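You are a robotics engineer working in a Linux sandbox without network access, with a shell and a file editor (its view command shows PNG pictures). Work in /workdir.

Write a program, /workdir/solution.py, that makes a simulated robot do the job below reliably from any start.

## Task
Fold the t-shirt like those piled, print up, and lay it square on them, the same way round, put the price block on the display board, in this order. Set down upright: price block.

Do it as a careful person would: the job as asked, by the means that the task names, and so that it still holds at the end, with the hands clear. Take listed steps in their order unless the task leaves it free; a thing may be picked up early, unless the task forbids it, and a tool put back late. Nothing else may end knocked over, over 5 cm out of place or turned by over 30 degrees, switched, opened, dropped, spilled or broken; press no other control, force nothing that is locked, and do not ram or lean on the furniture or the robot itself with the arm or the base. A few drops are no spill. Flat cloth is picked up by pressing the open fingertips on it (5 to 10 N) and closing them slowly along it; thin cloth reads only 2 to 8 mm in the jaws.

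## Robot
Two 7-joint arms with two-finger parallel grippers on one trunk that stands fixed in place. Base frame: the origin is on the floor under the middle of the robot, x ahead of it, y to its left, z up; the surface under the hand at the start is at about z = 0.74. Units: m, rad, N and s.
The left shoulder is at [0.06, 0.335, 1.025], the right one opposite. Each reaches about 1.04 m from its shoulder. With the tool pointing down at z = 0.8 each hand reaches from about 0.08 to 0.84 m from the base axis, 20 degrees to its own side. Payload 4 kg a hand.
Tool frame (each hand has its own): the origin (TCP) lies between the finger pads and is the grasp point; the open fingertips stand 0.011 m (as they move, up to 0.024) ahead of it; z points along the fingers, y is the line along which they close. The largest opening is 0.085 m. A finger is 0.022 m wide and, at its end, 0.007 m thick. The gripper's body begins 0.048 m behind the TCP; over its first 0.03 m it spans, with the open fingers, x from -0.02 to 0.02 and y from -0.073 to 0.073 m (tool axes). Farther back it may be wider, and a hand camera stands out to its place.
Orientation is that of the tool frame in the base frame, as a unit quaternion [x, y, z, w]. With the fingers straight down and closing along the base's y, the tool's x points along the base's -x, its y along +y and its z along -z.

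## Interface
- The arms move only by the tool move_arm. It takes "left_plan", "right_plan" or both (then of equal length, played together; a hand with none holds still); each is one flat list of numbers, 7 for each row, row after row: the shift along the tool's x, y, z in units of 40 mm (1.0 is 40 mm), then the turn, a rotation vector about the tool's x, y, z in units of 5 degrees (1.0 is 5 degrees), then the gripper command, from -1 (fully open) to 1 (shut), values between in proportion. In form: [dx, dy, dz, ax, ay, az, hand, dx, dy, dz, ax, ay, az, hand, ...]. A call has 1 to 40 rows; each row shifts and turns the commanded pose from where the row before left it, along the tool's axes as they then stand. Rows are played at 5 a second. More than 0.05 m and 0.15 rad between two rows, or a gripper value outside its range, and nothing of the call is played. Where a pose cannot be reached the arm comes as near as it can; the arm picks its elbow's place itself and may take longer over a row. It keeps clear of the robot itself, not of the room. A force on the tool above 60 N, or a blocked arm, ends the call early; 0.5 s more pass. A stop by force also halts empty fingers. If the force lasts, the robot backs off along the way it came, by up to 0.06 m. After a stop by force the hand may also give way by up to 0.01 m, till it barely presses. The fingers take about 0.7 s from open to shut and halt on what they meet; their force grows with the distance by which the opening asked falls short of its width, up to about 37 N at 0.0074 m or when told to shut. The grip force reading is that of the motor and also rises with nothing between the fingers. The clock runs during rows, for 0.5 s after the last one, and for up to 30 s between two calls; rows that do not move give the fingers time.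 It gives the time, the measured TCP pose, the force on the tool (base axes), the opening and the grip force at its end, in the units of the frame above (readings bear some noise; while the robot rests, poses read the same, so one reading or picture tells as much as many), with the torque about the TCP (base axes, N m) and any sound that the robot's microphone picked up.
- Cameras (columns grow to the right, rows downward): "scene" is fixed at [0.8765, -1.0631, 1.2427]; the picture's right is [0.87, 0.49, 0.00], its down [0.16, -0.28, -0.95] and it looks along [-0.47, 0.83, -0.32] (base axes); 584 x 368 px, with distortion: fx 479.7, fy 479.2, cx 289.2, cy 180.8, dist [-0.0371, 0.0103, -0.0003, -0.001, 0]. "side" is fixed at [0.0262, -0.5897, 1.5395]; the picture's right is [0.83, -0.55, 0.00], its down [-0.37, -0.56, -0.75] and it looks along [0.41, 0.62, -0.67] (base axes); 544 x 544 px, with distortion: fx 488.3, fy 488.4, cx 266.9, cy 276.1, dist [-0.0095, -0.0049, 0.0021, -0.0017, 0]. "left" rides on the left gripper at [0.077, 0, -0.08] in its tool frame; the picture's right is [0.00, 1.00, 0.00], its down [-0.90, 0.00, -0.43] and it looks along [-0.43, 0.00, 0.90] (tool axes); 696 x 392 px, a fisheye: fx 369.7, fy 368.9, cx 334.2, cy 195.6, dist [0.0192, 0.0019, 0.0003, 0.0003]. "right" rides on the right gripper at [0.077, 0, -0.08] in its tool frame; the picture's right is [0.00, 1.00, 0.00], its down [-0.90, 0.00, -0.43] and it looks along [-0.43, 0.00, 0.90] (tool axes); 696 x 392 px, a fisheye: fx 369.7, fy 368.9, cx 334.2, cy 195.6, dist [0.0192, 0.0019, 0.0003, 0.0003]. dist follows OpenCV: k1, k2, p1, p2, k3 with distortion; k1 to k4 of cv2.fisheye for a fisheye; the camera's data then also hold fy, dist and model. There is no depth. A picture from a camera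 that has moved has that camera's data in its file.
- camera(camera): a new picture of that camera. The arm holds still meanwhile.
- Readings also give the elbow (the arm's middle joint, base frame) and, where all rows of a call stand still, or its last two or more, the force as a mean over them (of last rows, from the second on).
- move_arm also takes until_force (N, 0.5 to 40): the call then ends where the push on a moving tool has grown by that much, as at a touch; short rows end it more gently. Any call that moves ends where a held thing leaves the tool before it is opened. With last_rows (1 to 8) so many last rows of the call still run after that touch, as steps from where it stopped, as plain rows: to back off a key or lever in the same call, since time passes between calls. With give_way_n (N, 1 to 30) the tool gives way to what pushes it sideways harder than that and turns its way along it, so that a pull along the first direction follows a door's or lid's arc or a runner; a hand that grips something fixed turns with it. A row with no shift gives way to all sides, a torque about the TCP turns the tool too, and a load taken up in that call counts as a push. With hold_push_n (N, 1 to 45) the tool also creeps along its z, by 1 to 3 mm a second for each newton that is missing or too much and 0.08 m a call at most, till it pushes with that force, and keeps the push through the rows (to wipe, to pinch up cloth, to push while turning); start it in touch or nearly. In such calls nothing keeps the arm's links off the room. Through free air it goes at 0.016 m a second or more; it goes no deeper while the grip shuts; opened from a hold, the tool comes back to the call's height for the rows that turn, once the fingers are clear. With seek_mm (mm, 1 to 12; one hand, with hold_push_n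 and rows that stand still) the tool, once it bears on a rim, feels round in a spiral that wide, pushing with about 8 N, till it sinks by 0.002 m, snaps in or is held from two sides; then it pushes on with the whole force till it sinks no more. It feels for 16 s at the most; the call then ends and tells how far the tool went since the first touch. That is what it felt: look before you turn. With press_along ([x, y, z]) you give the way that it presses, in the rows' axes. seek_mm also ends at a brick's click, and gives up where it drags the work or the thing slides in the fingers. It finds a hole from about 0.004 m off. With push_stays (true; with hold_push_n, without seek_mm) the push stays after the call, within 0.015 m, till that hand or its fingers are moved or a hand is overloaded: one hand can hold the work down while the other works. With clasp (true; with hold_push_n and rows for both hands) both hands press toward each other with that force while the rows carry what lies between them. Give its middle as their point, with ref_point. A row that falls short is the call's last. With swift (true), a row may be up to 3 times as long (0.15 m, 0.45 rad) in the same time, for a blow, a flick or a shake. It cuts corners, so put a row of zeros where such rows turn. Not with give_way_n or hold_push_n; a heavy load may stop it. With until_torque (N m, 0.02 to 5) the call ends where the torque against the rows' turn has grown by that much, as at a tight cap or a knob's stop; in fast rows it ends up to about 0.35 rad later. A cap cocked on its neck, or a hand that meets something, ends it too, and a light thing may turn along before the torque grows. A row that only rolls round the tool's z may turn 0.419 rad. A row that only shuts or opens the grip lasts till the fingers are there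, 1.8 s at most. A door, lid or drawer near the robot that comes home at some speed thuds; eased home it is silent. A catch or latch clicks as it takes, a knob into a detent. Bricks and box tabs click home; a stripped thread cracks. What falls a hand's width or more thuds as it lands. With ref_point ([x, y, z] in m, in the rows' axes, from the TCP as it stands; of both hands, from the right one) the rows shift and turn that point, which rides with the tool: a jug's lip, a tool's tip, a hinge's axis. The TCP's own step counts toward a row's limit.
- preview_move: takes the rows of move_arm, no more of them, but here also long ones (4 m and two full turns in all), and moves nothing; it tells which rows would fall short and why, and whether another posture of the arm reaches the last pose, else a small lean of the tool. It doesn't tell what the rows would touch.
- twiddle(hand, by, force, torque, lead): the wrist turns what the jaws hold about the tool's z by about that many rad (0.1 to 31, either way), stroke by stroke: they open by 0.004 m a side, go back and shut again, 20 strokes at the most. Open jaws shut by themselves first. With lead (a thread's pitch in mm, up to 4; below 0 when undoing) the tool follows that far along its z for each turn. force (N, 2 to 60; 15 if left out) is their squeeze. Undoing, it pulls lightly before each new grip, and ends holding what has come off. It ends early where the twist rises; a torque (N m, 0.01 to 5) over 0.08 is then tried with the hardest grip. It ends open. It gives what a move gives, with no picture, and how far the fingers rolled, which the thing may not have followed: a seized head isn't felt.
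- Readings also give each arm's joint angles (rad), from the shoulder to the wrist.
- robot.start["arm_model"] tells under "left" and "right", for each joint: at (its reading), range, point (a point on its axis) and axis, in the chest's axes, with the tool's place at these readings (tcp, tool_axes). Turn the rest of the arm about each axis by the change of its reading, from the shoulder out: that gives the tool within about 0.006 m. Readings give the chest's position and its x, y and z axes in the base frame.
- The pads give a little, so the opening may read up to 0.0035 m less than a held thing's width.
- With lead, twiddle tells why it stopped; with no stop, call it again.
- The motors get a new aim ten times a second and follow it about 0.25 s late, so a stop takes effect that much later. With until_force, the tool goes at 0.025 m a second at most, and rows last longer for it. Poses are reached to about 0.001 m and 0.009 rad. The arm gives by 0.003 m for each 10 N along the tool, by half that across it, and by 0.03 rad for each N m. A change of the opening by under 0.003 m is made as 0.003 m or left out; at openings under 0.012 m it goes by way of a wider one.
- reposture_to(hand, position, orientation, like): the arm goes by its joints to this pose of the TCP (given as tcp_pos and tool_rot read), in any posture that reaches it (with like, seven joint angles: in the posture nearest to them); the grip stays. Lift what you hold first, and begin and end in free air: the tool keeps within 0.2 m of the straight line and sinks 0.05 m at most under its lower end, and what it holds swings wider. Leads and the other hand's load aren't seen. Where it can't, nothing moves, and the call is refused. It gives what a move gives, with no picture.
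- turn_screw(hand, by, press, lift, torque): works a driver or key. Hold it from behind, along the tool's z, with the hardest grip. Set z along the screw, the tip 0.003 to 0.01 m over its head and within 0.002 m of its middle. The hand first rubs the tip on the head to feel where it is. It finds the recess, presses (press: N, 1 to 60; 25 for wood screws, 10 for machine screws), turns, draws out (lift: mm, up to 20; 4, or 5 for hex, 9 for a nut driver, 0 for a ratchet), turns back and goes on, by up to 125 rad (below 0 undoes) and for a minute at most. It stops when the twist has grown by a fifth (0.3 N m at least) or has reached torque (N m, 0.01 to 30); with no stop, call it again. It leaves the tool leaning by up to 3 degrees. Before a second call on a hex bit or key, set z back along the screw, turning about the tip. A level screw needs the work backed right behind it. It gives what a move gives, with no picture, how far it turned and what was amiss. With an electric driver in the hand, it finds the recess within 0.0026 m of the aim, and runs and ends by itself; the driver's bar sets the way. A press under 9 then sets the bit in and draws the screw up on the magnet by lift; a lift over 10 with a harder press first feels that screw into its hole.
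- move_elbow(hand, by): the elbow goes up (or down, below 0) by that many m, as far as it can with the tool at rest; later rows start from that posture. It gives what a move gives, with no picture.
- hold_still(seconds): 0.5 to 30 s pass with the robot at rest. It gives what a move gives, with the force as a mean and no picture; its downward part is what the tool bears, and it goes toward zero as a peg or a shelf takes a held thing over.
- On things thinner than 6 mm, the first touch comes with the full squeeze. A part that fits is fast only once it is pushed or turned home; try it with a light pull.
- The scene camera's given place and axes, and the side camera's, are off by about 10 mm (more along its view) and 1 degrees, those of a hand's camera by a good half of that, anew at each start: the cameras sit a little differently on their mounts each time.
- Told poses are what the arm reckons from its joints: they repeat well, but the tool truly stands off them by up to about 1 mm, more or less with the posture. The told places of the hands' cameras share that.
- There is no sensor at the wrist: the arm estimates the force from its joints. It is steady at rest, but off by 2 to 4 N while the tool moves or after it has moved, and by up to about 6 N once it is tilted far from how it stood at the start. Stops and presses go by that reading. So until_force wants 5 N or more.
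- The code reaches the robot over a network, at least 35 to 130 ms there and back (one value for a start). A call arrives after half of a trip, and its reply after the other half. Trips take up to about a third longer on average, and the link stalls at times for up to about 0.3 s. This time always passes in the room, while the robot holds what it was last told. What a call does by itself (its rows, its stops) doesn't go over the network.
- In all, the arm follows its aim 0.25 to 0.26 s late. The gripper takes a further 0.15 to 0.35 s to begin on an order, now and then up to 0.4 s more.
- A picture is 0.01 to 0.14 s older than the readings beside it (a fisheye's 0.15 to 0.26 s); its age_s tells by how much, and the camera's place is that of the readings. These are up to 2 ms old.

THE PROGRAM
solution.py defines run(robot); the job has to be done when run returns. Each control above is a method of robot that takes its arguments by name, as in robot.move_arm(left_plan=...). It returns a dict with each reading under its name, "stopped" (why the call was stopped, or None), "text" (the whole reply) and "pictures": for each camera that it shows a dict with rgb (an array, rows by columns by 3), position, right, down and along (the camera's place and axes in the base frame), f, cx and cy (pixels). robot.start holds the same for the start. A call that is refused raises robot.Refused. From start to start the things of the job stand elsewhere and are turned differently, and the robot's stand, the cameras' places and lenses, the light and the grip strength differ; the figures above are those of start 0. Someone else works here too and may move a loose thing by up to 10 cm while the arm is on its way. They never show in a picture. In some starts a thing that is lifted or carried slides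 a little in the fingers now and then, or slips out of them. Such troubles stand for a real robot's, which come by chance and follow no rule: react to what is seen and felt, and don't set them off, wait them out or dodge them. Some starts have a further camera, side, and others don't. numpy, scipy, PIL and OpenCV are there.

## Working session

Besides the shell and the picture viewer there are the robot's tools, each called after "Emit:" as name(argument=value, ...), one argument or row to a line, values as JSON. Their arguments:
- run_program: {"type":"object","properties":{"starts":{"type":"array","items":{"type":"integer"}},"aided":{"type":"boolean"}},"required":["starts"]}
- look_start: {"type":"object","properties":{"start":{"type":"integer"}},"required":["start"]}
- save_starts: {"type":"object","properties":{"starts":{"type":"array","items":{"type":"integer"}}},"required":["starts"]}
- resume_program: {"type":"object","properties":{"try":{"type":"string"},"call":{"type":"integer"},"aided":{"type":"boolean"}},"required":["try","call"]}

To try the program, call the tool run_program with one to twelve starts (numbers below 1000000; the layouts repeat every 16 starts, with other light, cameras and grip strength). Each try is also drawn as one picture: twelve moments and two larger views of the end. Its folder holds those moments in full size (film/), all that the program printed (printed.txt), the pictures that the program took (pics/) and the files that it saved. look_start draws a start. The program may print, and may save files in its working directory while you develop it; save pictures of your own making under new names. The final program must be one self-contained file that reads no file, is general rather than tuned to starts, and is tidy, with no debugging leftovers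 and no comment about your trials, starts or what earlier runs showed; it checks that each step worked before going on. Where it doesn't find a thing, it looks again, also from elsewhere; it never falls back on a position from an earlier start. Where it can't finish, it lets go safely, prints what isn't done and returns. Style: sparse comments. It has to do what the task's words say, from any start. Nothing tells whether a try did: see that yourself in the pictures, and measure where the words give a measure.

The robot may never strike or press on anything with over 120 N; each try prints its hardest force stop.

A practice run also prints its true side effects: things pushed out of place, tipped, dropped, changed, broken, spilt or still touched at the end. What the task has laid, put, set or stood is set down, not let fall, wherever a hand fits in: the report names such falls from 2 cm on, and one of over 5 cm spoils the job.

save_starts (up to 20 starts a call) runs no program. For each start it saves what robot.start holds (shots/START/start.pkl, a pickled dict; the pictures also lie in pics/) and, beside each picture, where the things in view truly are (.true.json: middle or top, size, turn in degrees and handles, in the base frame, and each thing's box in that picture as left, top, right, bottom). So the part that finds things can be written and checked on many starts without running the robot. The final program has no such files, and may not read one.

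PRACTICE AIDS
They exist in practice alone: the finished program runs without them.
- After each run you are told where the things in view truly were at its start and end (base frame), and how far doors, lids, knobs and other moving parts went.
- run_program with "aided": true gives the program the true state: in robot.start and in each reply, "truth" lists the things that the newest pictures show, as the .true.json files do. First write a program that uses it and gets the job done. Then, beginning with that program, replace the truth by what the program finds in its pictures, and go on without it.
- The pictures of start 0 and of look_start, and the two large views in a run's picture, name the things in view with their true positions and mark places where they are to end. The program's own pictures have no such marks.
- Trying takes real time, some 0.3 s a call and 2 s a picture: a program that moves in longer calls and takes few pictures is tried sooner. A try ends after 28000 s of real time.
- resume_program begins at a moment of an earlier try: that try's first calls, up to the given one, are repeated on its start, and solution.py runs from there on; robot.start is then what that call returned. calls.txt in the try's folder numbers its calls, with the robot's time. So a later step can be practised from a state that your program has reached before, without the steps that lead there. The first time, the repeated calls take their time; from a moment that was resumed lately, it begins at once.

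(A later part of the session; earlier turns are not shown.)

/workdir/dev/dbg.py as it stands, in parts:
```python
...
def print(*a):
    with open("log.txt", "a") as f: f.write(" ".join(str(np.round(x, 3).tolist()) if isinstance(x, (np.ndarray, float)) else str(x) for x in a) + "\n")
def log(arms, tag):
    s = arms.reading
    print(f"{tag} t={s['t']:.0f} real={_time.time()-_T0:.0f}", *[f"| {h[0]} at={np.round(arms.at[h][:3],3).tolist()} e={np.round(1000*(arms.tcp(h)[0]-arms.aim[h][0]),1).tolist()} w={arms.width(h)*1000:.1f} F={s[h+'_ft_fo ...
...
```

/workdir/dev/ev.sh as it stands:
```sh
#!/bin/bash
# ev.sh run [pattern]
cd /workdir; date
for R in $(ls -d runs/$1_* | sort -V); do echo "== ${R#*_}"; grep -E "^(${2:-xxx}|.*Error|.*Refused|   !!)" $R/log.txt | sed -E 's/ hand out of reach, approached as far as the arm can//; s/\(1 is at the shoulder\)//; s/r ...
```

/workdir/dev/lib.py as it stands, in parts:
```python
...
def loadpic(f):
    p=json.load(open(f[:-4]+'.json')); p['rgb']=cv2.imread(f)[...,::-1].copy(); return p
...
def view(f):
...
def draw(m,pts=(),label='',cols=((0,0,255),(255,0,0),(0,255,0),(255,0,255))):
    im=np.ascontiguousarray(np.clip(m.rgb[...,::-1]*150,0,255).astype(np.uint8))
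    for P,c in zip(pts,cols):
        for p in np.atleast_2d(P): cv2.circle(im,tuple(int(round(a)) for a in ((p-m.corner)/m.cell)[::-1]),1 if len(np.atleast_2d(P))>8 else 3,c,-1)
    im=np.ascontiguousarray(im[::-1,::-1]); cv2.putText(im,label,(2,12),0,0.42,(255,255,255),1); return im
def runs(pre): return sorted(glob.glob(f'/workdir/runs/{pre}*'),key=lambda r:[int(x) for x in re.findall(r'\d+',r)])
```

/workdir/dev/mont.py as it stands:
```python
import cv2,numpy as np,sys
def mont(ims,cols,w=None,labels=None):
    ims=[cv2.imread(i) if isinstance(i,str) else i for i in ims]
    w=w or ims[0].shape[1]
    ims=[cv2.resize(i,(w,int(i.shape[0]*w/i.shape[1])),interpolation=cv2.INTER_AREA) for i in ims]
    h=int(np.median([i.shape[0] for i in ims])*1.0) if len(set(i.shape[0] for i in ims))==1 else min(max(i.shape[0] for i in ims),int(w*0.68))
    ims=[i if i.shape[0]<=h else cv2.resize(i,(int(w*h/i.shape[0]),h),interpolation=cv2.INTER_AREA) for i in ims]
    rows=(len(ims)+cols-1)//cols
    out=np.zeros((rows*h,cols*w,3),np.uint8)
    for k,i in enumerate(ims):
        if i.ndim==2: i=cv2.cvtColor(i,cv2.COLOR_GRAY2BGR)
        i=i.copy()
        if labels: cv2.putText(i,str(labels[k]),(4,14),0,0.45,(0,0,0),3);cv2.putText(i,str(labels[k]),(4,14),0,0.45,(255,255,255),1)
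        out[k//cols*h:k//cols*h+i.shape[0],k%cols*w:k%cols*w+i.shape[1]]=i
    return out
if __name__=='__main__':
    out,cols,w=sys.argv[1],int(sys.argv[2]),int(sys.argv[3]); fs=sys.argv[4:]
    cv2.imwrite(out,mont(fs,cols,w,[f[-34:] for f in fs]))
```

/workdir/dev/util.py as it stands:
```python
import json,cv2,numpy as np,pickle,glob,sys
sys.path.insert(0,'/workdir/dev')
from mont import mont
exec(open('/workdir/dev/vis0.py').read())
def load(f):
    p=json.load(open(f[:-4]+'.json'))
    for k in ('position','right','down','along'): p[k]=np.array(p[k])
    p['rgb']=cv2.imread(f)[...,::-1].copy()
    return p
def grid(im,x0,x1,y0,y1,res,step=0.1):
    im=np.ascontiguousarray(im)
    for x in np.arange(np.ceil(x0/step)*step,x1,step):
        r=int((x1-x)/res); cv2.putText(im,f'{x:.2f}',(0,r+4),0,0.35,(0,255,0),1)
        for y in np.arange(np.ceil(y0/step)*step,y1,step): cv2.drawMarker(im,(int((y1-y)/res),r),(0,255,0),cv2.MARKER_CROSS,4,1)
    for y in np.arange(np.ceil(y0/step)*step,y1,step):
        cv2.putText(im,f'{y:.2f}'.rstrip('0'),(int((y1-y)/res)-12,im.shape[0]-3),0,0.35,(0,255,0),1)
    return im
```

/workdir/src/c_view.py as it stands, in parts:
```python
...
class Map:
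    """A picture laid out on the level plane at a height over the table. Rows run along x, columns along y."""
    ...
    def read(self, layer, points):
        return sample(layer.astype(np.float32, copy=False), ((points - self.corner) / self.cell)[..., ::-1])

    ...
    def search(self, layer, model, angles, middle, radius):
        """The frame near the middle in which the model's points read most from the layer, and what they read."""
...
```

Emit:
run_program(
  starts=[0,16,14,7,4,5,8,13,9,11,15,6],
  aided=true,
)

```text
start 0: the program ran to its end; ended at 143 s after 61 calls; force stops 0; side effects: none; picture: runs/009_start0/film.png
truly, at the start (base frame, m): yellow t-shirt middle [0.53, -0.367, 0.772], its own corners (two of the hem, then the upper outer ends) [[0.456, -0.396, 0.741], [0.523, -0.366, 0.741], [0.608, -0.445, 0.741], [0.454, -0.311, 0.741]], the middle of its top edge [0.617, -0.363, 0.745], 20% lying open; price block middle [0.403, 0.467, 0.758], turned -84.0 degrees; display board top [0.376, 0.209, 0.752], turned -74.0 degrees; folded yellow t-shirt middle [0.534, 0.253, 0.783], turned -73.0 degrees; folded yellow t-shirt middle [0.536, 0.256, 0.762], turned -74.0 degrees; display board middle [0.501, 0.245, 0.746], turned -74.0 degrees
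truly, at the end (base frame, m): yellow t-shirt middle [0.487, 0.19, 0.789], its own corners (two of the hem, then the upper outer ends) [[0.625, 0.328, 0.805], [0.658, 0.227, 0.813], [0.435, 0.132, 0.774], [0.442, 0.14, 0.793]], the middle of its top edge [0.4, 0.062, 0.744], 45% lying open; price block middle [0.403, 0.467, 0.758], turned -84.0 degrees; display board top [0.376, 0.209, 0.752], turned -74.0 degrees; folded yellow t-shirt middle [0.534, 0.253, 0.783], turned -73.0 degrees; folded yellow t-shirt middle [0.536, 0.256, 0.762], turned -74.0 degrees; display board middle [0.501, 0.245, 0.746], turned -74.0 degrees

start 16: the program ran to its end; ended at 147 s after 63 calls; force stops 0; side effects: none; picture: runs/009_start16/film.png
truly, at the start (base frame, m): yellow t-shirt middle [0.53, -0.367, 0.772], its own corners (two of the hem, then the upper outer ends) [[0.456, -0.396, 0.741], [0.523, -0.366, 0.741], [0.608, -0.445, 0.741], [0.454, -0.311, 0.741]], the middle of its top edge [0.617, -0.363, 0.745], 20% lying open; price block middle [0.403, 0.467, 0.758], turned -84.0 degrees; display board top [0.376, 0.209, 0.752], turned -74.0 degrees; folded yellow t-shirt middle [0.534, 0.253, 0.783], turned -73.0 degrees; folded yellow t-shirt middle [0.536, 0.256, 0.762], turned -74.0 degrees; display board middle [0.501, 0.245, 0.746], turned -74.0 degrees
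truly, at the end (base frame, m): yellow t-shirt middle [0.52, 0.217, 0.804], its own corners (two of the hem, then the upper outer ends) [[0.647, 0.345, 0.761], [0.623, 0.153, 0.763], [0.563, 0.187, 0.8], [0.443, 0.358, 0.763]], the middle of its top edge [0.587, 0.176, 0.803], 33% lying open; price block middle [0.403, 0.467, 0.758], turned -84.0 degrees; display board top [0.376, 0.209, 0.752], turned -74.0 degrees; folded yellow t-shirt middle [0.534, 0.253, 0.783], turned -73.0 degrees; folded yellow t-shirt middle [0.536, 0.256, 0.762], turned -74.0 degrees; display board middle [0.501, 0.245, 0.746], turned -74.0 degrees

start 14: the program ran to its end; ended at 154 s after 64 calls; force stops 0; side effects: none; picture: runs/009_start14/film.png
truly, at the start (base frame, m): yellow t-shirt middle [0.518, 0.024, 0.772], its own corners (two of the hem, then the upper outer ends) [[0.447, -0.013, 0.741], [0.51, 0.024, 0.741], [0.603, -0.046, 0.741], [0.436, 0.071, 0.741]], the middle of its top edge [0.604, 0.037, 0.745], 20% lying open; price block middle [0.414, 0.911, 0.758], turned -81.0 degrees; display board top [0.381, 0.712, 0.752], turned -105.0 degrees; folded yellow t-shirt middle [0.539, 0.667, 0.783], turned -105.0 degrees; folded yellow t-shirt middle [0.542, 0.669, 0.762], turned -106.0 degrees; display board middle [0.507, 0.678, 0.746], turned -105.0 degrees
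truly, at the end (base frame, m): yellow t-shirt middle [0.526, 0.67, 0.816], its own corners (two of the hem, then the upper outer ends) [[0.606, 0.705, 0.818], [0.58, 0.602, 0.817], [0.536, 0.676, 0.826], [0.558, 0.654, 0.807]], the middle of its top edge [0.614, 0.636, 0.803], 25% lying open; price block middle [0.414, 0.911, 0.758], turned -81.0 degrees; display board top [0.381, 0.712, 0.752], turned -105.0 degrees; folded yellow t-shirt middle [0.539, 0.667, 0.783], turned -105.0 degrees; folded yellow t-shirt middle [0.542, 0.669, 0.762], turned -106.0 degrees; display board middle [0.507, 0.678, 0.746], turned -105.0 degrees

start 7: the program ran to its end; ended at 140 s after 61 calls; force stops 0; side effects: none; picture: runs/009_start7/film.png
truly, at the start (base frame, m): yellow t-shirt middle [0.389, -0.446, 0.772], its own corners (two of the hem, then the upper outer ends) [[0.313, -0.467, 0.741], [0.382, -0.444, 0.741], [0.458, -0.532, 0.741], [0.32, -0.382, 0.741]], the middle of its top edge [0.476, -0.451, 0.745], 21% lying open; price block middle [0.358, 0.454, 0.758], turned -83.0 degrees; display board top [0.311, 0.197, 0.752], turned -93.0 degrees; folded yellow t-shirt middle [0.474, 0.187, 0.783], turned -92.0 degrees; folded yellow t-shirt middle [0.477, 0.19, 0.762], turned -94.0 degrees; display board middle [0.441, 0.191, 0.746], turned -93.0 degrees
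truly, at the end (base frame, m): yellow t-shirt middle [0.457, 0.168, 0.812], its own corners (two of the hem, then the upper outer ends) [[0.568, 0.225, 0.81], [0.588, 0.098, 0.803], [0.445, 0.205, 0.806], [0.399, 0.211, 0.83]], the middle of its top edge [0.505, 0.091, 0.826], 28% lying open; price block middle [0.358, 0.454, 0.758], turned -83.0 degrees; display board top [0.311, 0.197, 0.752], turned -93.0 degrees; folded yellow t-shirt middle [0.474, 0.187, 0.783], turned -92.0 degrees; folded yellow t-shirt middle [0.477, 0.19, 0.762], turned -94.0 degrees; display board middle [0.441, 0.191, 0.746], turned -93.0 degrees

start 4: the program ran to its end; ended at 129 s after 55 calls; force stops 0; side effects: none; picture: runs/009_start4/film.png
truly, at the start (base frame, m): yellow t-shirt middle [0.443, -0.579, 0.772], its own corners (two of the hem, then the upper outer ends) [[0.364, -0.569, 0.741], [0.437, -0.575, 0.741], [0.473, -0.685, 0.741], [0.403, -0.493, 0.741]], the middle of its top edge [0.521, -0.617, 0.745], 21% lying open; price block middle [0.411, 0.31, 0.758], turned -92.0 degrees; display board top [0.377, 0.084, 0.752], turned -88.0 degrees; folded yellow t-shirt middle [0.54, 0.087, 0.783], turned -88.0 degrees; display board middle [0.507, 0.088, 0.746], turned -88.0 degrees; folded yellow t-shirt middle [0.543, 0.09, 0.762], turned -89.0 degrees
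truly, at the end (base frame, m): yellow t-shirt middle [0.567, 0.03, 0.807], its own corners (two of the hem, then the upper outer ends) [[0.679, 0.067, 0.743], [0.688, 0.023, 0.755], [0.559, 0.115, 0.794], [0.515, -0.01, 0.754]], the middle of its top edge [0.55, -0.019, 0.815], 24% lying open; price block middle [0.411, 0.31, 0.758], turned -92.0 degrees; display board top [0.377, 0.084, 0.752], turned -88.0 degrees; folded yellow t-shirt middle [0.54, 0.087, 0.783], turned -88.0 degrees; folded yellow t-shirt middle [0.543, 0.09, 0.762], turned -89.0 degrees; display board middle [0.507, 0.088, 0.746], turned -88.0 degrees

start 5: the program ran to its end; ended at 138 s after 59 calls; force stops 0; side effects: none; picture: runs/009_start5/film.png
truly, at the start (base frame, m): yellow t-shirt middle [0.505, -0.268, 0.772], its own corners (two of the hem, then the upper outer ends) [[0.426, -0.275, 0.741], [0.498, -0.265, 0.741], [0.557, -0.365, 0.741], [0.448, -0.193, 0.741]], the middle of its top edge [0.589, -0.289, 0.745], 21% lying open; price block middle [0.472, 0.503, 0.758], turned -101.0 degrees; display board top [0.426, 0.291, 0.752], turned -88.0 degrees; folded yellow t-shirt middle [0.589, 0.295, 0.783], turned -87.0 degrees; folded yellow t-shirt middle [0.592, 0.299, 0.762], turned -88.0 degrees; display board middle [0.556, 0.296, 0.746], turned -88.0 degrees
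truly, at the end (base frame, m): yellow t-shirt middle [0.59, 0.278, 0.807], its own corners (two of the hem, then the upper outer ends) [[0.724, 0.333, 0.78], [0.733, 0.281, 0.773], [0.57, 0.302, 0.808], [0.466, 0.322, 0.801]], the middle of its top edge [0.613, 0.191, 0.833], 31% lying open; price block middle [0.472, 0.503, 0.758], turned -101.0 degrees; display board top [0.426, 0.291, 0.752], turned -88.0 degrees; folded yellow t-shirt middle [0.589, 0.295, 0.783], turned -87.0 degrees; folded yellow t-shirt middle [0.592, 0.299, 0.762], turned -88.0 degrees; display board middle [0.556, 0.296, 0.746], turned -88.0 degrees

start 8: the program ran to its end; ended at 133 s after 63 calls; force stops 0; side effects: none; picture: runs/009_start8/film.png
truly, at the start (base frame, m): yellow t-shirt middle [0.563, -0.428, 0.772], its own corners (two of the hem, then the upper outer ends) [[0.484, -0.43, 0.741], [0.557, -0.425, 0.741], [0.609, -0.529, 0.741], [0.511, -0.35, 0.741]], the middle of its top edge [0.647, -0.454, 0.745], 20% lying open; price block middle [0.456, 0.411, 0.758], turned -96.0 degrees; display board top [0.423, 0.177, 0.752], turned -83.0 degrees; folded yellow t-shirt middle [0.585, 0.196, 0.783], turned -82.0 degrees; display board middle [0.552, 0.194, 0.746], turned -83.0 degrees; folded yellow t-shirt middle [0.587, 0.2, 0.762], turned -83.0 degrees
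truly, at the end (base frame, m): yellow t-shirt middle [0.623, 0.143, 0.807], its own corners (two of the hem, then the upper outer ends) [[0.663, 0.217, 0.795], [0.586, 0.102, 0.782], [0.606, 0.176, 0.801], [0.773, 0.154, 0.742]], the middle of its top edge [0.694, 0.124, 0.786], 25% lying open; price block middle [0.456, 0.411, 0.758], turned -96.0 degrees; display board top [0.423, 0.177, 0.752], turned -83.0 degrees; folded yellow t-shirt middle [0.585, 0.196, 0.783], turned -82.0 degrees; folded yellow t-shirt middle [0.587, 0.2, 0.762], turned -83.0 degrees; display board middle [0.552, 0.194, 0.746], turned -83.0 degrees

start 13: the program ran to its end; ended at 138 s after 56 calls; force stops 0; side effects: none; picture: runs/009_start13/film.png
truly, at the start (base frame, m): yellow t-shirt middle [0.645, -0.473, 0.772], its own corners (two of the hem, then the upper outer ends) [[0.57, -0.448, 0.741], [0.64, -0.467, 0.741], [0.655, -0.583, 0.741], [0.623, -0.381, 0.741]], the middle of its top edge [0.715, -0.525, 0.745], 20% lying open; price block middle [0.534, 0.4, 0.758], turned -64.0 degrees; display board top [0.452, 0.15, 0.752], turned -85.0 degrees; folded yellow t-shirt middle [0.615, 0.161, 0.783], turned -84.0 degrees; folded yellow t-shirt middle [0.618, 0.165, 0.762], turned -86.0 degrees; display board middle [0.582, 0.161, 0.746], turned -85.0 degrees
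truly, at the end (base frame, m): yellow t-shirt middle [0.632, 0.106, 0.808], its own corners (two of the hem, then the upper outer ends) [[0.741, 0.195, 0.757], [0.753, 0.094, 0.765], [0.628, 0.205, 0.805], [0.585, 0.129, 0.803]], the middle of its top edge [0.667, 0.124, 0.838], 25% lying open; price block middle [0.534, 0.4, 0.758], turned -64.0 degrees; display board top [0.452, 0.15, 0.752], turned -85.0 degrees; folded yellow t-shirt middle [0.616, 0.161, 0.783], turned -84.0 degrees; folded yellow t-shirt middle [0.618, 0.165, 0.762], turned -86.0 degrees; display board middle [0.582, 0.161, 0.746], turned -85.0 degrees

start 9: the program ran to its end; ended at 135 s after 60 calls; force stops 0; side effects: none; picture: runs/009_start9/film.png
truly, at the start (base frame, m): yellow t-shirt middle [0.601, -0.461, 0.772], its own corners (two of the hem, then the upper outer ends) [[0.522, -0.471, 0.741], [0.594, -0.458, 0.741], [0.656, -0.556, 0.741], [0.541, -0.388, 0.741]], the middle of its top edge [0.686, -0.479, 0.745], 20% lying open; price block middle [0.585, 0.46, 0.758], turned -72.0 degrees; display board top [0.532, 0.229, 0.752], turned -103.0 degrees; folded yellow t-shirt middle [0.691, 0.191, 0.783], turned -102.0 degrees; display board middle [0.659, 0.2, 0.746], turned -103.0 degrees; folded yellow t-shirt middle [0.694, 0.193, 0.762], turned -103.0 degrees
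truly, at the end (base frame, m): yellow t-shirt middle [0.697, 0.163, 0.809], its own corners (two of the hem, then the upper outer ends) [[0.825, 0.221, 0.796], [0.797, 0.048, 0.773], [0.694, 0.21, 0.8], [0.671, 0.207, 0.808]], the middle of its top edge [0.735, 0.176, 0.834], 28% lying open; price block middle [0.585, 0.46, 0.758], turned -72.0 degrees; display board top [0.532, 0.229, 0.752], turned -103.0 degrees; folded yellow t-shirt middle [0.691, 0.191, 0.783], turned -102.0 degrees; folded yellow t-shirt middle [0.694, 0.193, 0.762], turned -103.0 degrees; display board middle [0.659, 0.2, 0.746], turned -103.0 degrees

start 11: the program ran to its end; ended at 136 s after 62 calls; force stops 0; side effects: none; picture: runs/009_start11/film.png
truly, at the start (base frame, m): yellow t-shirt middle [0.592, -0.377, 0.772], its own corners (two of the hem, then the upper outer ends) [[0.514, -0.394, 0.741], [0.584, -0.375, 0.741], [0.655, -0.467, 0.741], [0.526, -0.31, 0.741]], the middle of its top edge [0.678, -0.387, 0.745], 21% lying open; price block middle [0.478, 0.461, 0.758], turned -99.0 degrees; display board top [0.424, 0.271, 0.752], turned -99.0 degrees; folded yellow t-shirt middle [0.585, 0.242, 0.783], turned -99.0 degrees; folded yellow t-shirt middle [0.589, 0.245, 0.762], turned -100.0 degrees; display board middle [0.553, 0.25, 0.746], turned -99.0 degrees
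truly, at the end (base frame, m): yellow t-shirt middle [0.56, 0.241, 0.81], its own corners (two of the hem, then the upper outer ends) [[0.662, 0.326, 0.774], [0.535, 0.146, 0.788], [0.577, 0.275, 0.818], [0.578, 0.253, 0.805]], the middle of its top edge [0.677, 0.216, 0.795], 29% lying open; price block middle [0.478, 0.461, 0.758], turned -99.0 degrees; display board top [0.424, 0.271, 0.752], turned -99.0 degrees; folded yellow t-shirt middle [0.585, 0.242, 0.783], turned -99.0 degrees; folded yellow t-shirt middle [0.589, 0.245, 0.762], turned -100.0 degrees; display board middle [0.553, 0.25, 0.746], turned -99.0 degrees

start 15: the program ran to its end; ended at 120 s after 56 calls; force stops 0; side effects: none; picture: runs/009_start15/film.png
truly, at the start (base frame, m): yellow t-shirt middle [0.459, -0.403, 0.772], its own corners (two of the hem, then the upper outer ends) [[0.382, -0.422, 0.741], [0.452, -0.401, 0.741], [0.526, -0.491, 0.741], [0.391, -0.337, 0.741]], the middle of its top edge [0.546, -0.411, 0.745], 21% lying open; price block middle [0.43, 0.504, 0.758], turned -69.0 degrees; display board top [0.366, 0.309, 0.752], turned -93.0 degrees; folded yellow t-shirt middle [0.529, 0.298, 0.783], turned -93.0 degrees; folded yellow t-shirt middle [0.532, 0.301, 0.762], turned -94.0 degrees; display board middle [0.495, 0.302, 0.746], turned -93.0 degrees
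truly, at the end (base frame, m): yellow t-shirt middle [0.542, 0.287, 0.81], its own corners (two of the hem, then the upper outer ends) [[0.603, 0.335, 0.797], [0.554, 0.212, 0.796], [0.627, 0.272, 0.794], [0.526, 0.385, 0.805]], the middle of its top edge [0.632, 0.277, 0.816], 31% lying open; price block middle [0.43, 0.504, 0.758], turned -69.0 degrees; display board top [0.366, 0.309, 0.752], turned -93.0 degrees; folded yellow t-shirt middle [0.529, 0.298, 0.783], turned -93.0 degrees; folded yellow t-shirt middle [0.532, 0.301, 0.762], turned -94.0 degrees; display board middle [0.495, 0.302, 0.746], turned -93.0 degrees

start 6: the program ran to its end; ended at 129 s after 60 calls; force stops 0; side effects: none; picture: runs/009_start6/film.png
truly, at the start (base frame, m): yellow t-shirt middle [0.707, -0.388, 0.772], its own corners (two of the hem, then the upper outer ends) [[0.63, -0.367, 0.741], [0.701, -0.383, 0.741], [0.722, -0.497, 0.741], [0.679, -0.298, 0.741]], the middle of its top edge [0.779, -0.436, 0.745], 20% lying open; price block middle [0.599, 0.504, 0.758], turned -114.0 degrees; display board top [0.57, 0.258, 0.752], turned -95.0 degrees
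truly, at the end (base frame, m): yellow t-shirt middle [0.672, 0.187, 0.781], its own corners (two of the hem, then the upper outer ends) [[0.842, 0.343, 0.792], [0.816, 0.126, 0.756], [0.656, 0.112, 0.753], [0.53, 0.303, 0.751]], the middle of its top edge [0.608, 0.087, 0.742], 50% lying open; price block middle [0.599, 0.504, 0.758], turned -114.0 degrees; display board top [0.57, 0.258, 0.752], turned -95.0 degrees; folded yellow t-shirt middle [0.732, 0.241, 0.783], turned -95.0 degrees; folded yellow t-shirt middle [0.735, 0.243, 0.762], turned -96.0 degrees; display board middle [0.699, 0.246, 0.746], turned -95.0 degrees
```

```bash
cd /workdir && python3 dev/tops.py 009 2 170 0.58; dev/ev.sh 009 hem 110
```

```text
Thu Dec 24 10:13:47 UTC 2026
== start0
hem [0.344, -0.01] -2.951 0.961 0.289
== start4
hem [0.346, 0.001] 1.082 0.961 0.287
== start5
hem [0.353, -0.007] -3.342 0.922 0.287
== start6
hem [0.339, -0.021] -7.182 0.99 0.289
== start7
   !! 5 ['left: row 2: the arm would meet the other arm; short by 0.028 m and 0.017 rad)'] [1.178, 1.119, -0.7
hem [0.346, -0.018] -4.721 0.931 0.283
== start8
hem [0.346, -0.006] -2.213 0.951 0.289
   !! 52 ['stopped in left hand): the held thing left the tool; the commanded pose is now the measured one'] [
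== start9
hem [0.338, -0.005] -3.088 0.912 0.293
== start11
   !! 5 ['left: row 1: the arm would meet the other arm; short by 0.035 m and 0.017 rad)'] [0.981, 0.995, -0.1
hem [0.344, -0.006] -1.235 0.882 0.274
== start13
hem [0.352, -0.015] -4.761 0.99 0.288
== start14
hem [0.354, -0.001] 0.57 0.941 0.289
== start15
hem [0.353, -0.002] -1.749 0.941 0.296
== start16
hem [0.338, 0.004] 1.043 0.902 0.276
```

View /tmp/m1.jpg

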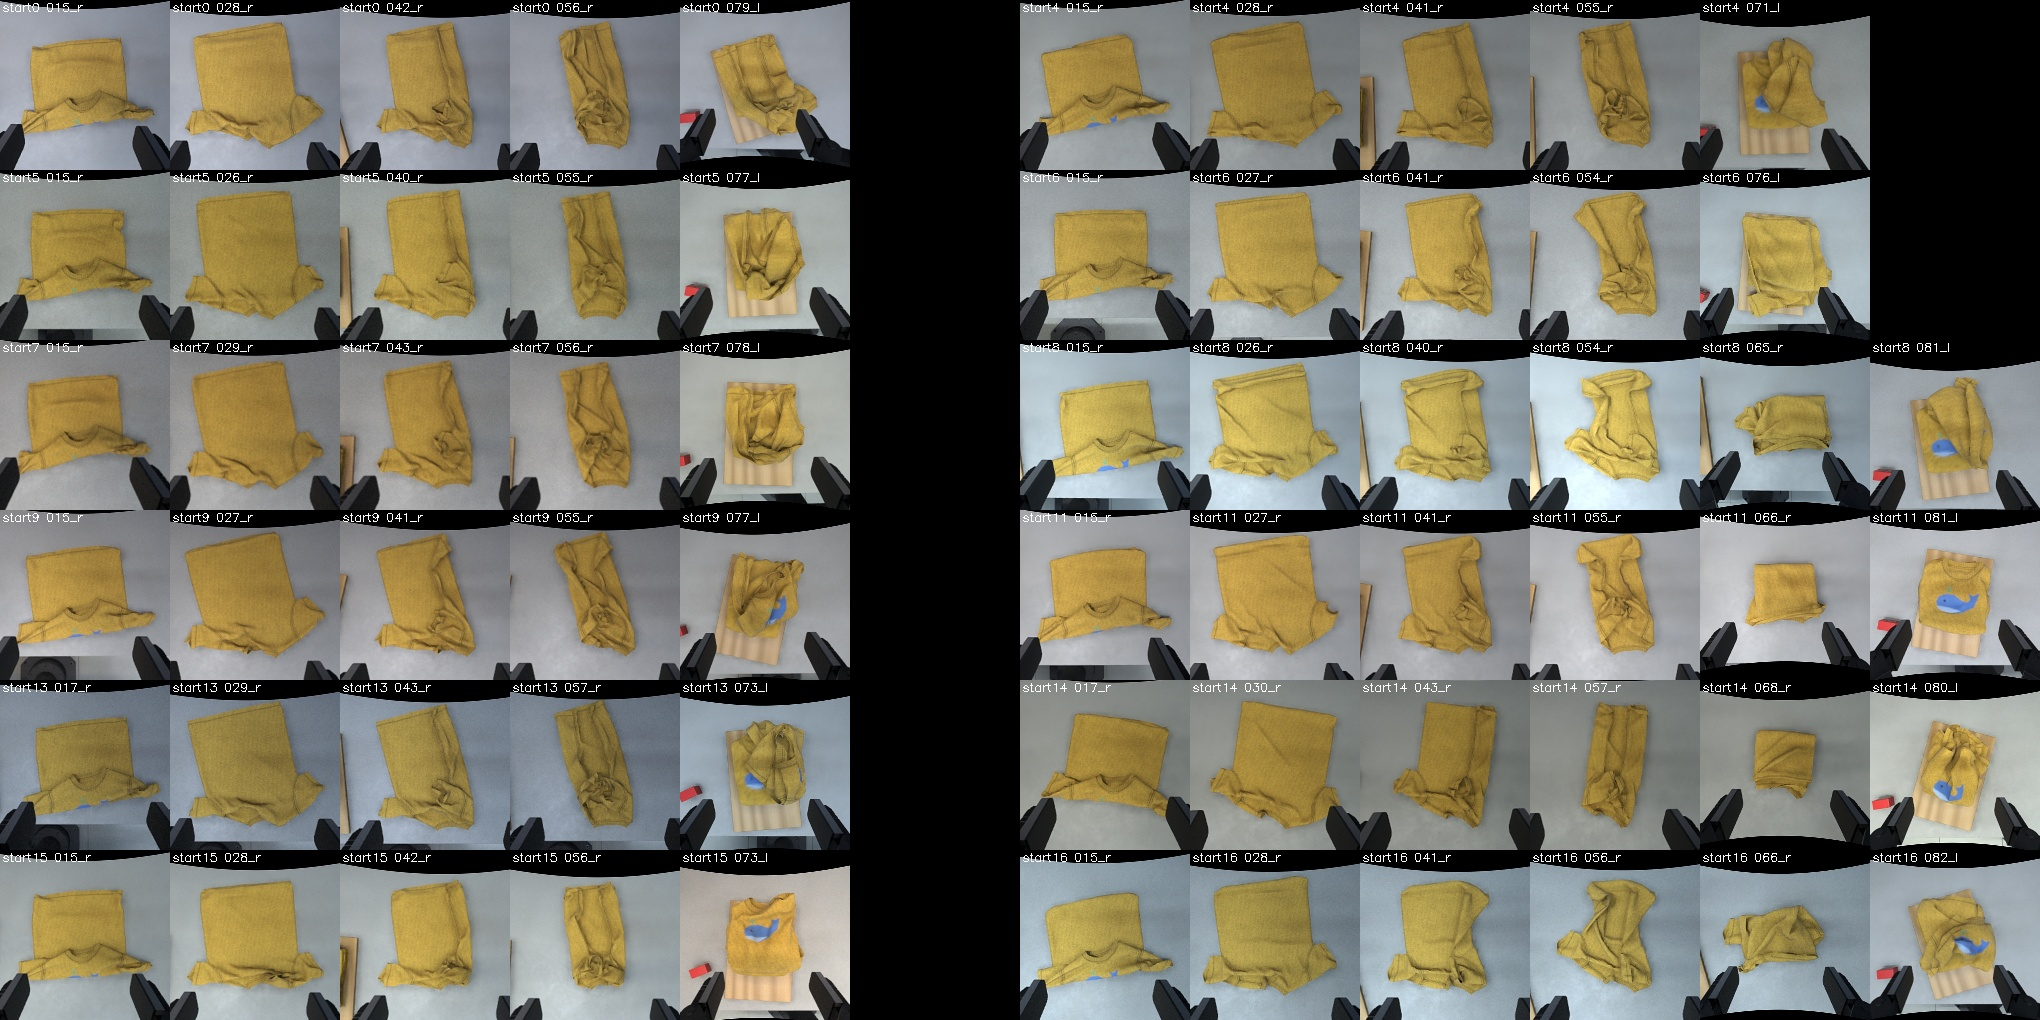

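```bash
cd /workdir && cat >> dev/lib.py <<'E'
def truths(R):
    return [np.array(eval(re.search(r'\[\[.*\]\]',l).group(0))) for l in open(R+'/log.txt') if 'truth' in l]
def shots(R): return [f for f in sorted(glob.glob(R+'/pics/*.png')) if '/000_' not in f]
def crop(f,c,half,W=400,H=300):
    p=loadpic(f); A=np.array([p[k] for k in('right','down','along')]); d=A@(np.array(c)-p['position'])
    u,v=p['cx']+p['f']*d[0]/d[2],p['cy']+p['f']*d[1]/d[2]; k=W/2/(p['f']*half/d[2])
    return cv2.warpAffine(cv2.imread(f),np.array([[k,0,W/2-u*k],[0,k,H/2-v*k]]),(W,H),flags=cv2.INTER_CUBIC)
E
cat > /tmp/a.py <<'E'
exec(open('/workdir/dev/lib.py').read())
ims=[];lab=[]
for R in runs('009'):
    if R.split('start')[1] not in ('0','5','8','9','11'): continue
    fs=shots(R); tr=truths(R)
    print(np.round(tr[2][2:],3).tolist())
    ims.append(crop(fs[2],tr[2][2:].mean(0)-[0,0,0.05],0.24,480,300))
    ims.append(draw(Map(view(fs[3]),tr[3][2:,:2].mean(0),0.288,0.008,0.0012),[tr[3][2:,:2]])[70:370,:480])
    ims.append(crop(fs[4],tr[4][2:].mean(0)+[0,0,0.05],0.24,480,300))
    ims.append(draw(Map(view(fs[5]),tr[5][2:,:2].mean(0),0.288,0.008,0.0012),[tr[5][2:,:2]])[70:370,:480])
cv2.imwrite('/tmp/m1.jpg',mont(ims,4))
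E
python3 /tmp/a.py
```

```text
[[0.795, -0.398, 1.105], [0.728, 0.039, 1.095]]
[[0.78, -0.324, 1.098], [0.749, 0.116, 1.104]]
[[0.798, -0.43, 1.098], [0.721, 0.022, 1.096]]
[[0.88, -0.435, 1.103], [0.798, 0.014, 1.097]]
[[0.787, -0.374, 1.119], [0.734, 0.062, 1.093]]
```

View /tmp/m1.jpg

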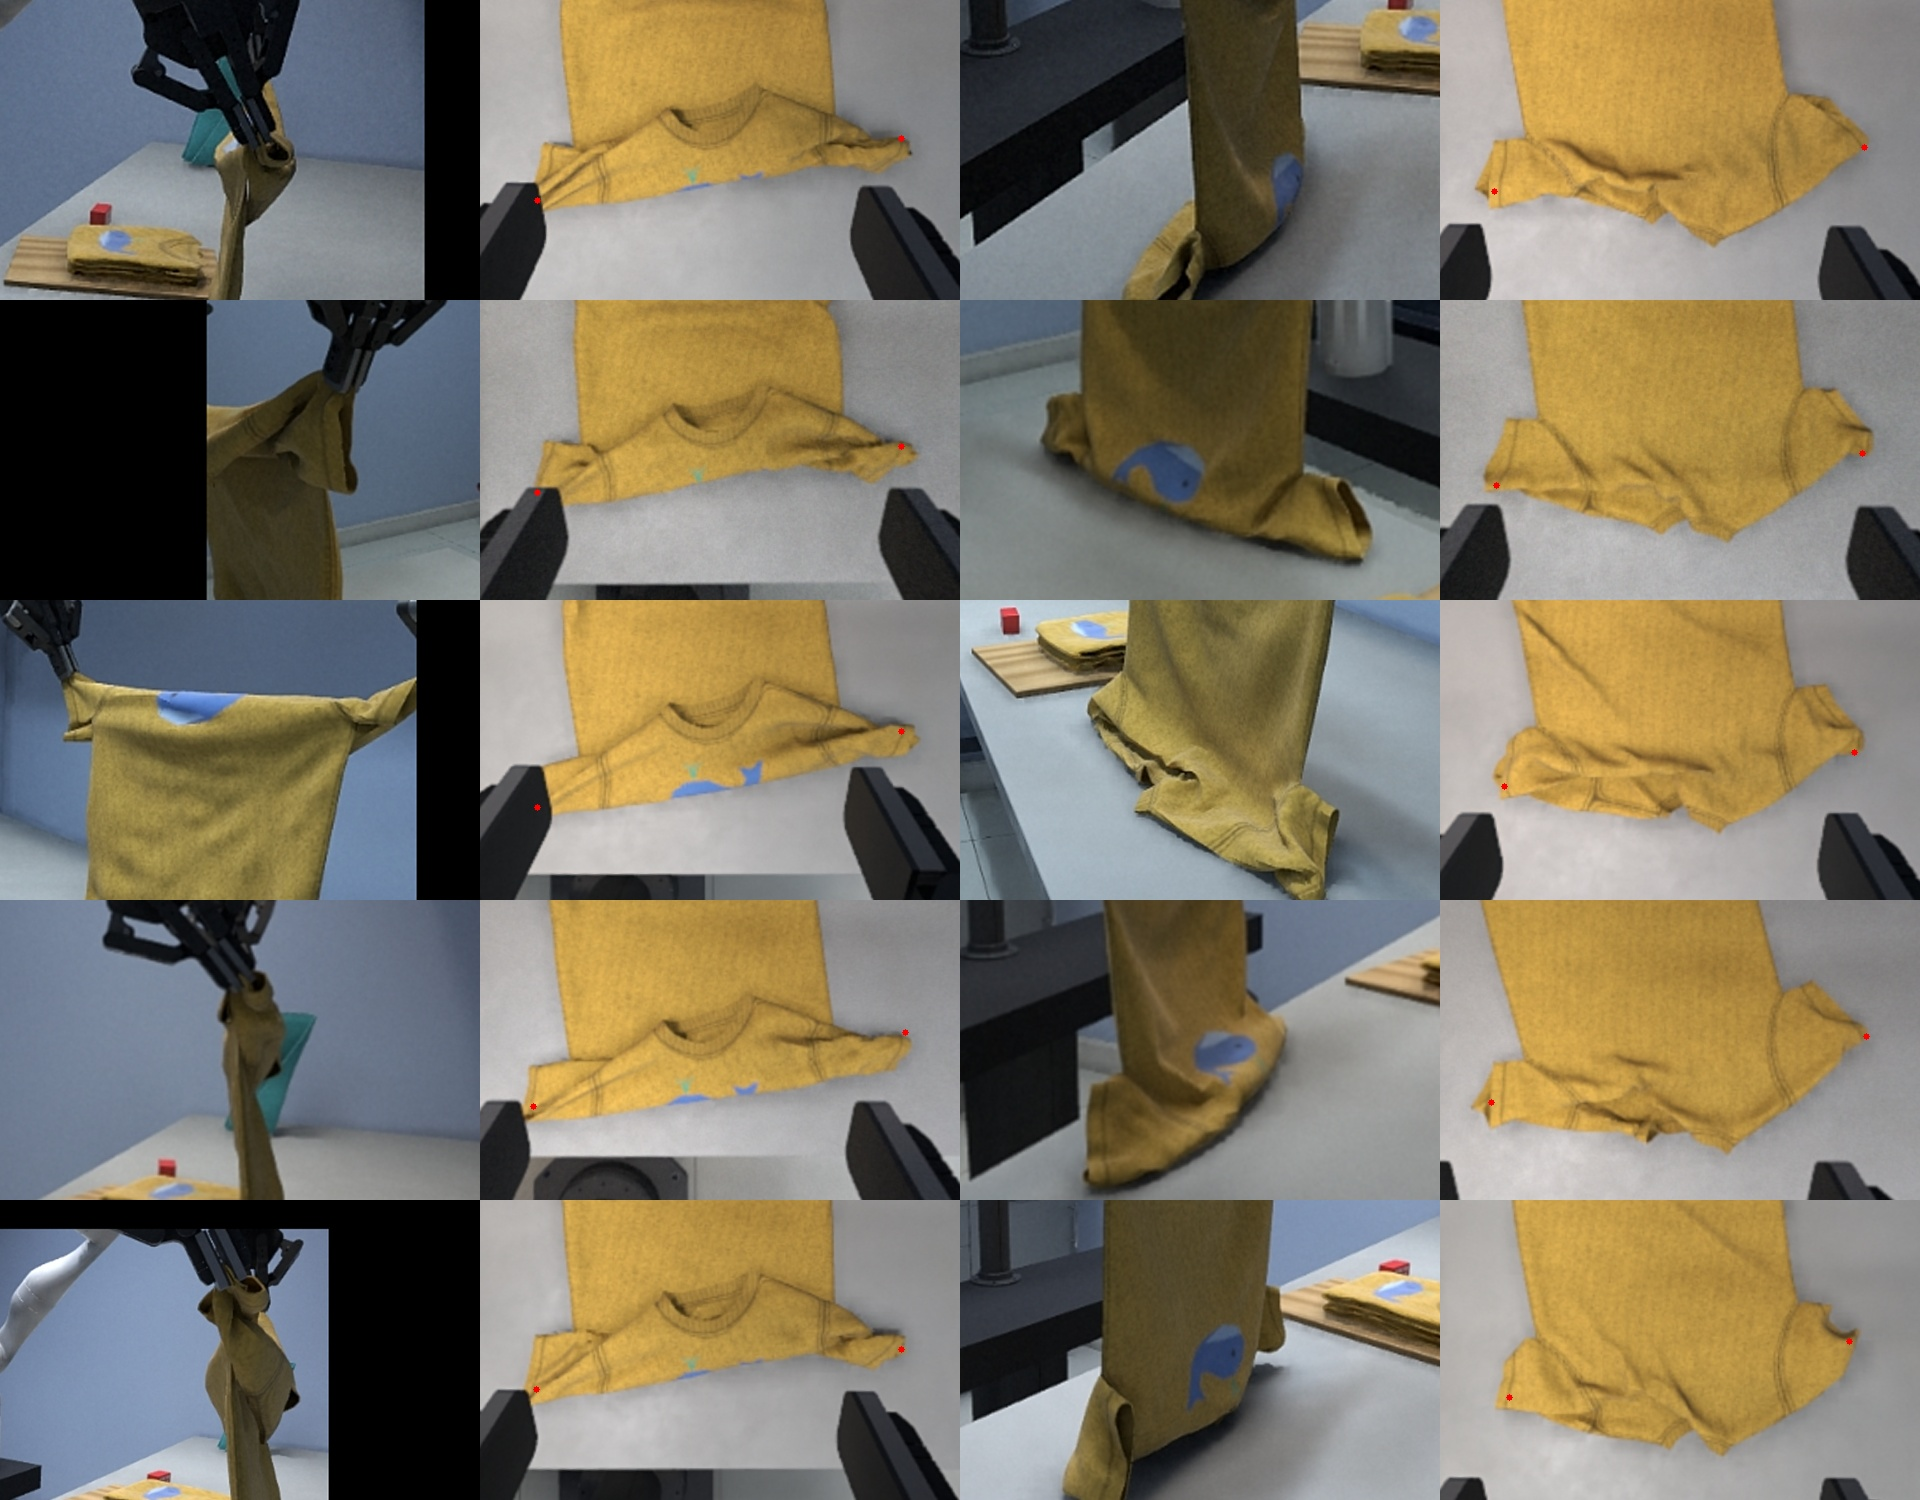

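```bash
cd /workdir && cat > /tmp/a.py <<'E'
exec(open('/workdir/dev/lib.py').read())
ims=[];lab=[]
for R in runs('009'):
    k=R.split('start')[1]
    if k not in ('0','4','5','9','13'): continue
    fs=shots(R); tr=truths(R)
    ims.append(draw(Map(view(fs[6]),tr[6][:,:2].mean(0)-[0.05,0.05],0.24,0.008,0.0012),[tr[6][2:,:2]],k)[:400,:400])
for k in (11,15):
    R=f'runs/009_start{k}'; fs=shots(R); tr=truths(R)
    for i in (8,-4,-3,-1): ims.append(crop(fs[i],tr[i].mean(0),0.2,400,400))
    ims.append(draw(Map(view(fs[-2]),tr[-2][:,:2].mean(0),0.2,0.07,0.001))[:400,:400])
cv2.imwrite('/tmp/m1.jpg',mont(ims,5))
s=pickle.load(open('shots/0/start.pkl','rb')); print([j['range'] for j in s['arm_model']['right']['joints']] if 'joints' in s['arm_model']['right'] else s['arm_model']['right'].keys())
E
python3 /tmp/a.py; grep -E "^(pinch|folded|cuff)" runs/009_start0/log.txt | cut -c1-230
```

```text
dict_keys(['at', 'range', 'point', 'axis', 'slides', 'tcp', 'tool_axes'])
cuff [0.431, -0.294] 7.595 [14.994, 0.417, 1.595]
cuff [0.613, -0.462] 154.983 [0.0, -0.0, -25.017]
pinch t=12 real=56 | l at=[0.444, -0.297, 0.0] e=[-0.1, 1.1, 2.3] w=2.1 F=[1.3, -1.0, 4.4] el=1.15 o=[15, 0, 2] | r at=[0.604, -0.452, 0.0] e=[-0.1, -0.3, 2.1] w=2.3 F=[1.2, -1.1, 3.3] el=1.28 o=[0, 0, -25]
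pinch t=32 real=294 | l at=[0.704, -0.061, 0.0] e=[1.2, 1.2, 3.0] w=2.3 F=[-3.3, -3.9, 4.4] el=1.14 o=[7, -13, -63] | r at=[0.733, -0.337, 0.0] e=[-0.7, 0.1, 1.8] w=2.8 F=[0.3, 0.9, 2.4] el=1.07 o=[3, 15, 77]
pinch t=55 real=569 | l at=[0.51, 0.22, 0.22] e=[0.2, 2.0, 0.3] w=35.7 F=[0.3, -2.7, 1.5] el=1.39 o=[0, -10, 0] | r at=[0.821, -0.311, 0.0] e=[0.0, 0.3, 2.0] w=4.4 F=[1.6, 0.3, 2.5] el=1.17 o=[12, 2, 10]
folded t=58 real=611 | l at=[0.51, 0.22, 0.22] e=[0.4, 1.9, 0.3] w=35.7 F=[0.5, -2.1, 1.7] el=1.39 o=[0, -10, 0] | r at=[0.808, -0.213, 0.008] e=[0.2, -0.8, 0.0] w=3.9 F=[-0.5, -1.7, -1.6] el=1.10 o=[20, -32, 10]
cuff [0.09, 0.242] [0.151, 0.197]
pinch t=70 real=717 | l at=[0.51, 0.22, 0.22] e=[0.3, 1.8, 0.4] w=35.7 F=[0.4, -2.4, 1.7] el=1.39 o=[0, -10, 0] | r at=[0.579, -0.418, 0.0] e=[0.9, -0.5, 2.2] w=2.3 F=[-0.3, 0.1, 3.6] el=1.30 o=[0, 0, 30]
folded t=73 real=759 | l at=[0.51, 0.22, 0.22] e=[0.4, 1.6, 0.4] w=35.7 F=[0.0, -3.6, 1.6] el=1.39 o=[0, -10, 0] | r at=[0.526, -0.205, 0.016] e=[0.2, -0.0, -0.2] w=2.3 F=[1.5, -2.5, -1.6] el=1.24 o=[6, -34, 30]
pinch t=83 real=815 | l at=[0.78, -0.034, 0.0] e=[1.2, 0.8, 3.0] w=2.1 F=[1.6, -3.8, 3.7] el=1.15 o=[24, 2, 4] | r at=[0.51, -0.7, 0.22] e=[-1.4, 0.5, 0.7] w=35.7 F=[0.8, -0.2, -0.6] el=1.28 o=[0, 10, 0]
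folded t=85 real=838 | l at=[0.799, -0.117, 0.008] e=[0.5, 1.7, 1.3] w=1.6 F=[0.6, -1.6, 1.0] el=1.12 o=[42, 5, 4] | r at=[0.51, -0.7, 0.22] e=[-1.4, 0.4, 0.8] w=35.7 F=[1.1, -0.4, -0.8] el=1.28 o=[0, 10, 0]
cuff [0.126, 0.227] [0.177, 0.192]
pinch t=95 real=957 | l at=[0.538, -0.014, 0.0] e=[1.3, -0.6, 4.4] w=3.2 F=[-0.3, -3.6, 9.1] el=1.24 o=[0, 0, -10] | r at=[0.51, -0.7, 0.22] e=[-0.9, 0.7, 0.8] w=35.7 F=[1.3, -0.8, -0.6] el=1.28 o=[0, 10, 0]
folded t=98 real=995 | l at=[0.558, -0.216, 0.016] e=[0.9, 1.2, 1.2] w=3.2 F=[1.0, -1.8, -0.2] el=1.16 o=[19, 6, -10] | r at=[0.51, -0.7, 0.22] e=[-0.8, 0.6, 0.7] w=35.7 F=[1.6, -0.7, -0.3] el=1.28 o=[0, 10, 0]
pinch t=114 real=1129 | l at=[0.807, -0.089, 0.0] e=[2.5, 1.8, 4.6] w=1.6 F=[-0.8, -4.0, 5.3] el=1.05 o=[16, -39, -68] | r at=[0.852, -0.216, 0.0] e=[0.5, -0.6, 2.7] w=3.7 F=[-0.7, 1.4, 1.3] el=1.11 o=[17, 35, 64]
```

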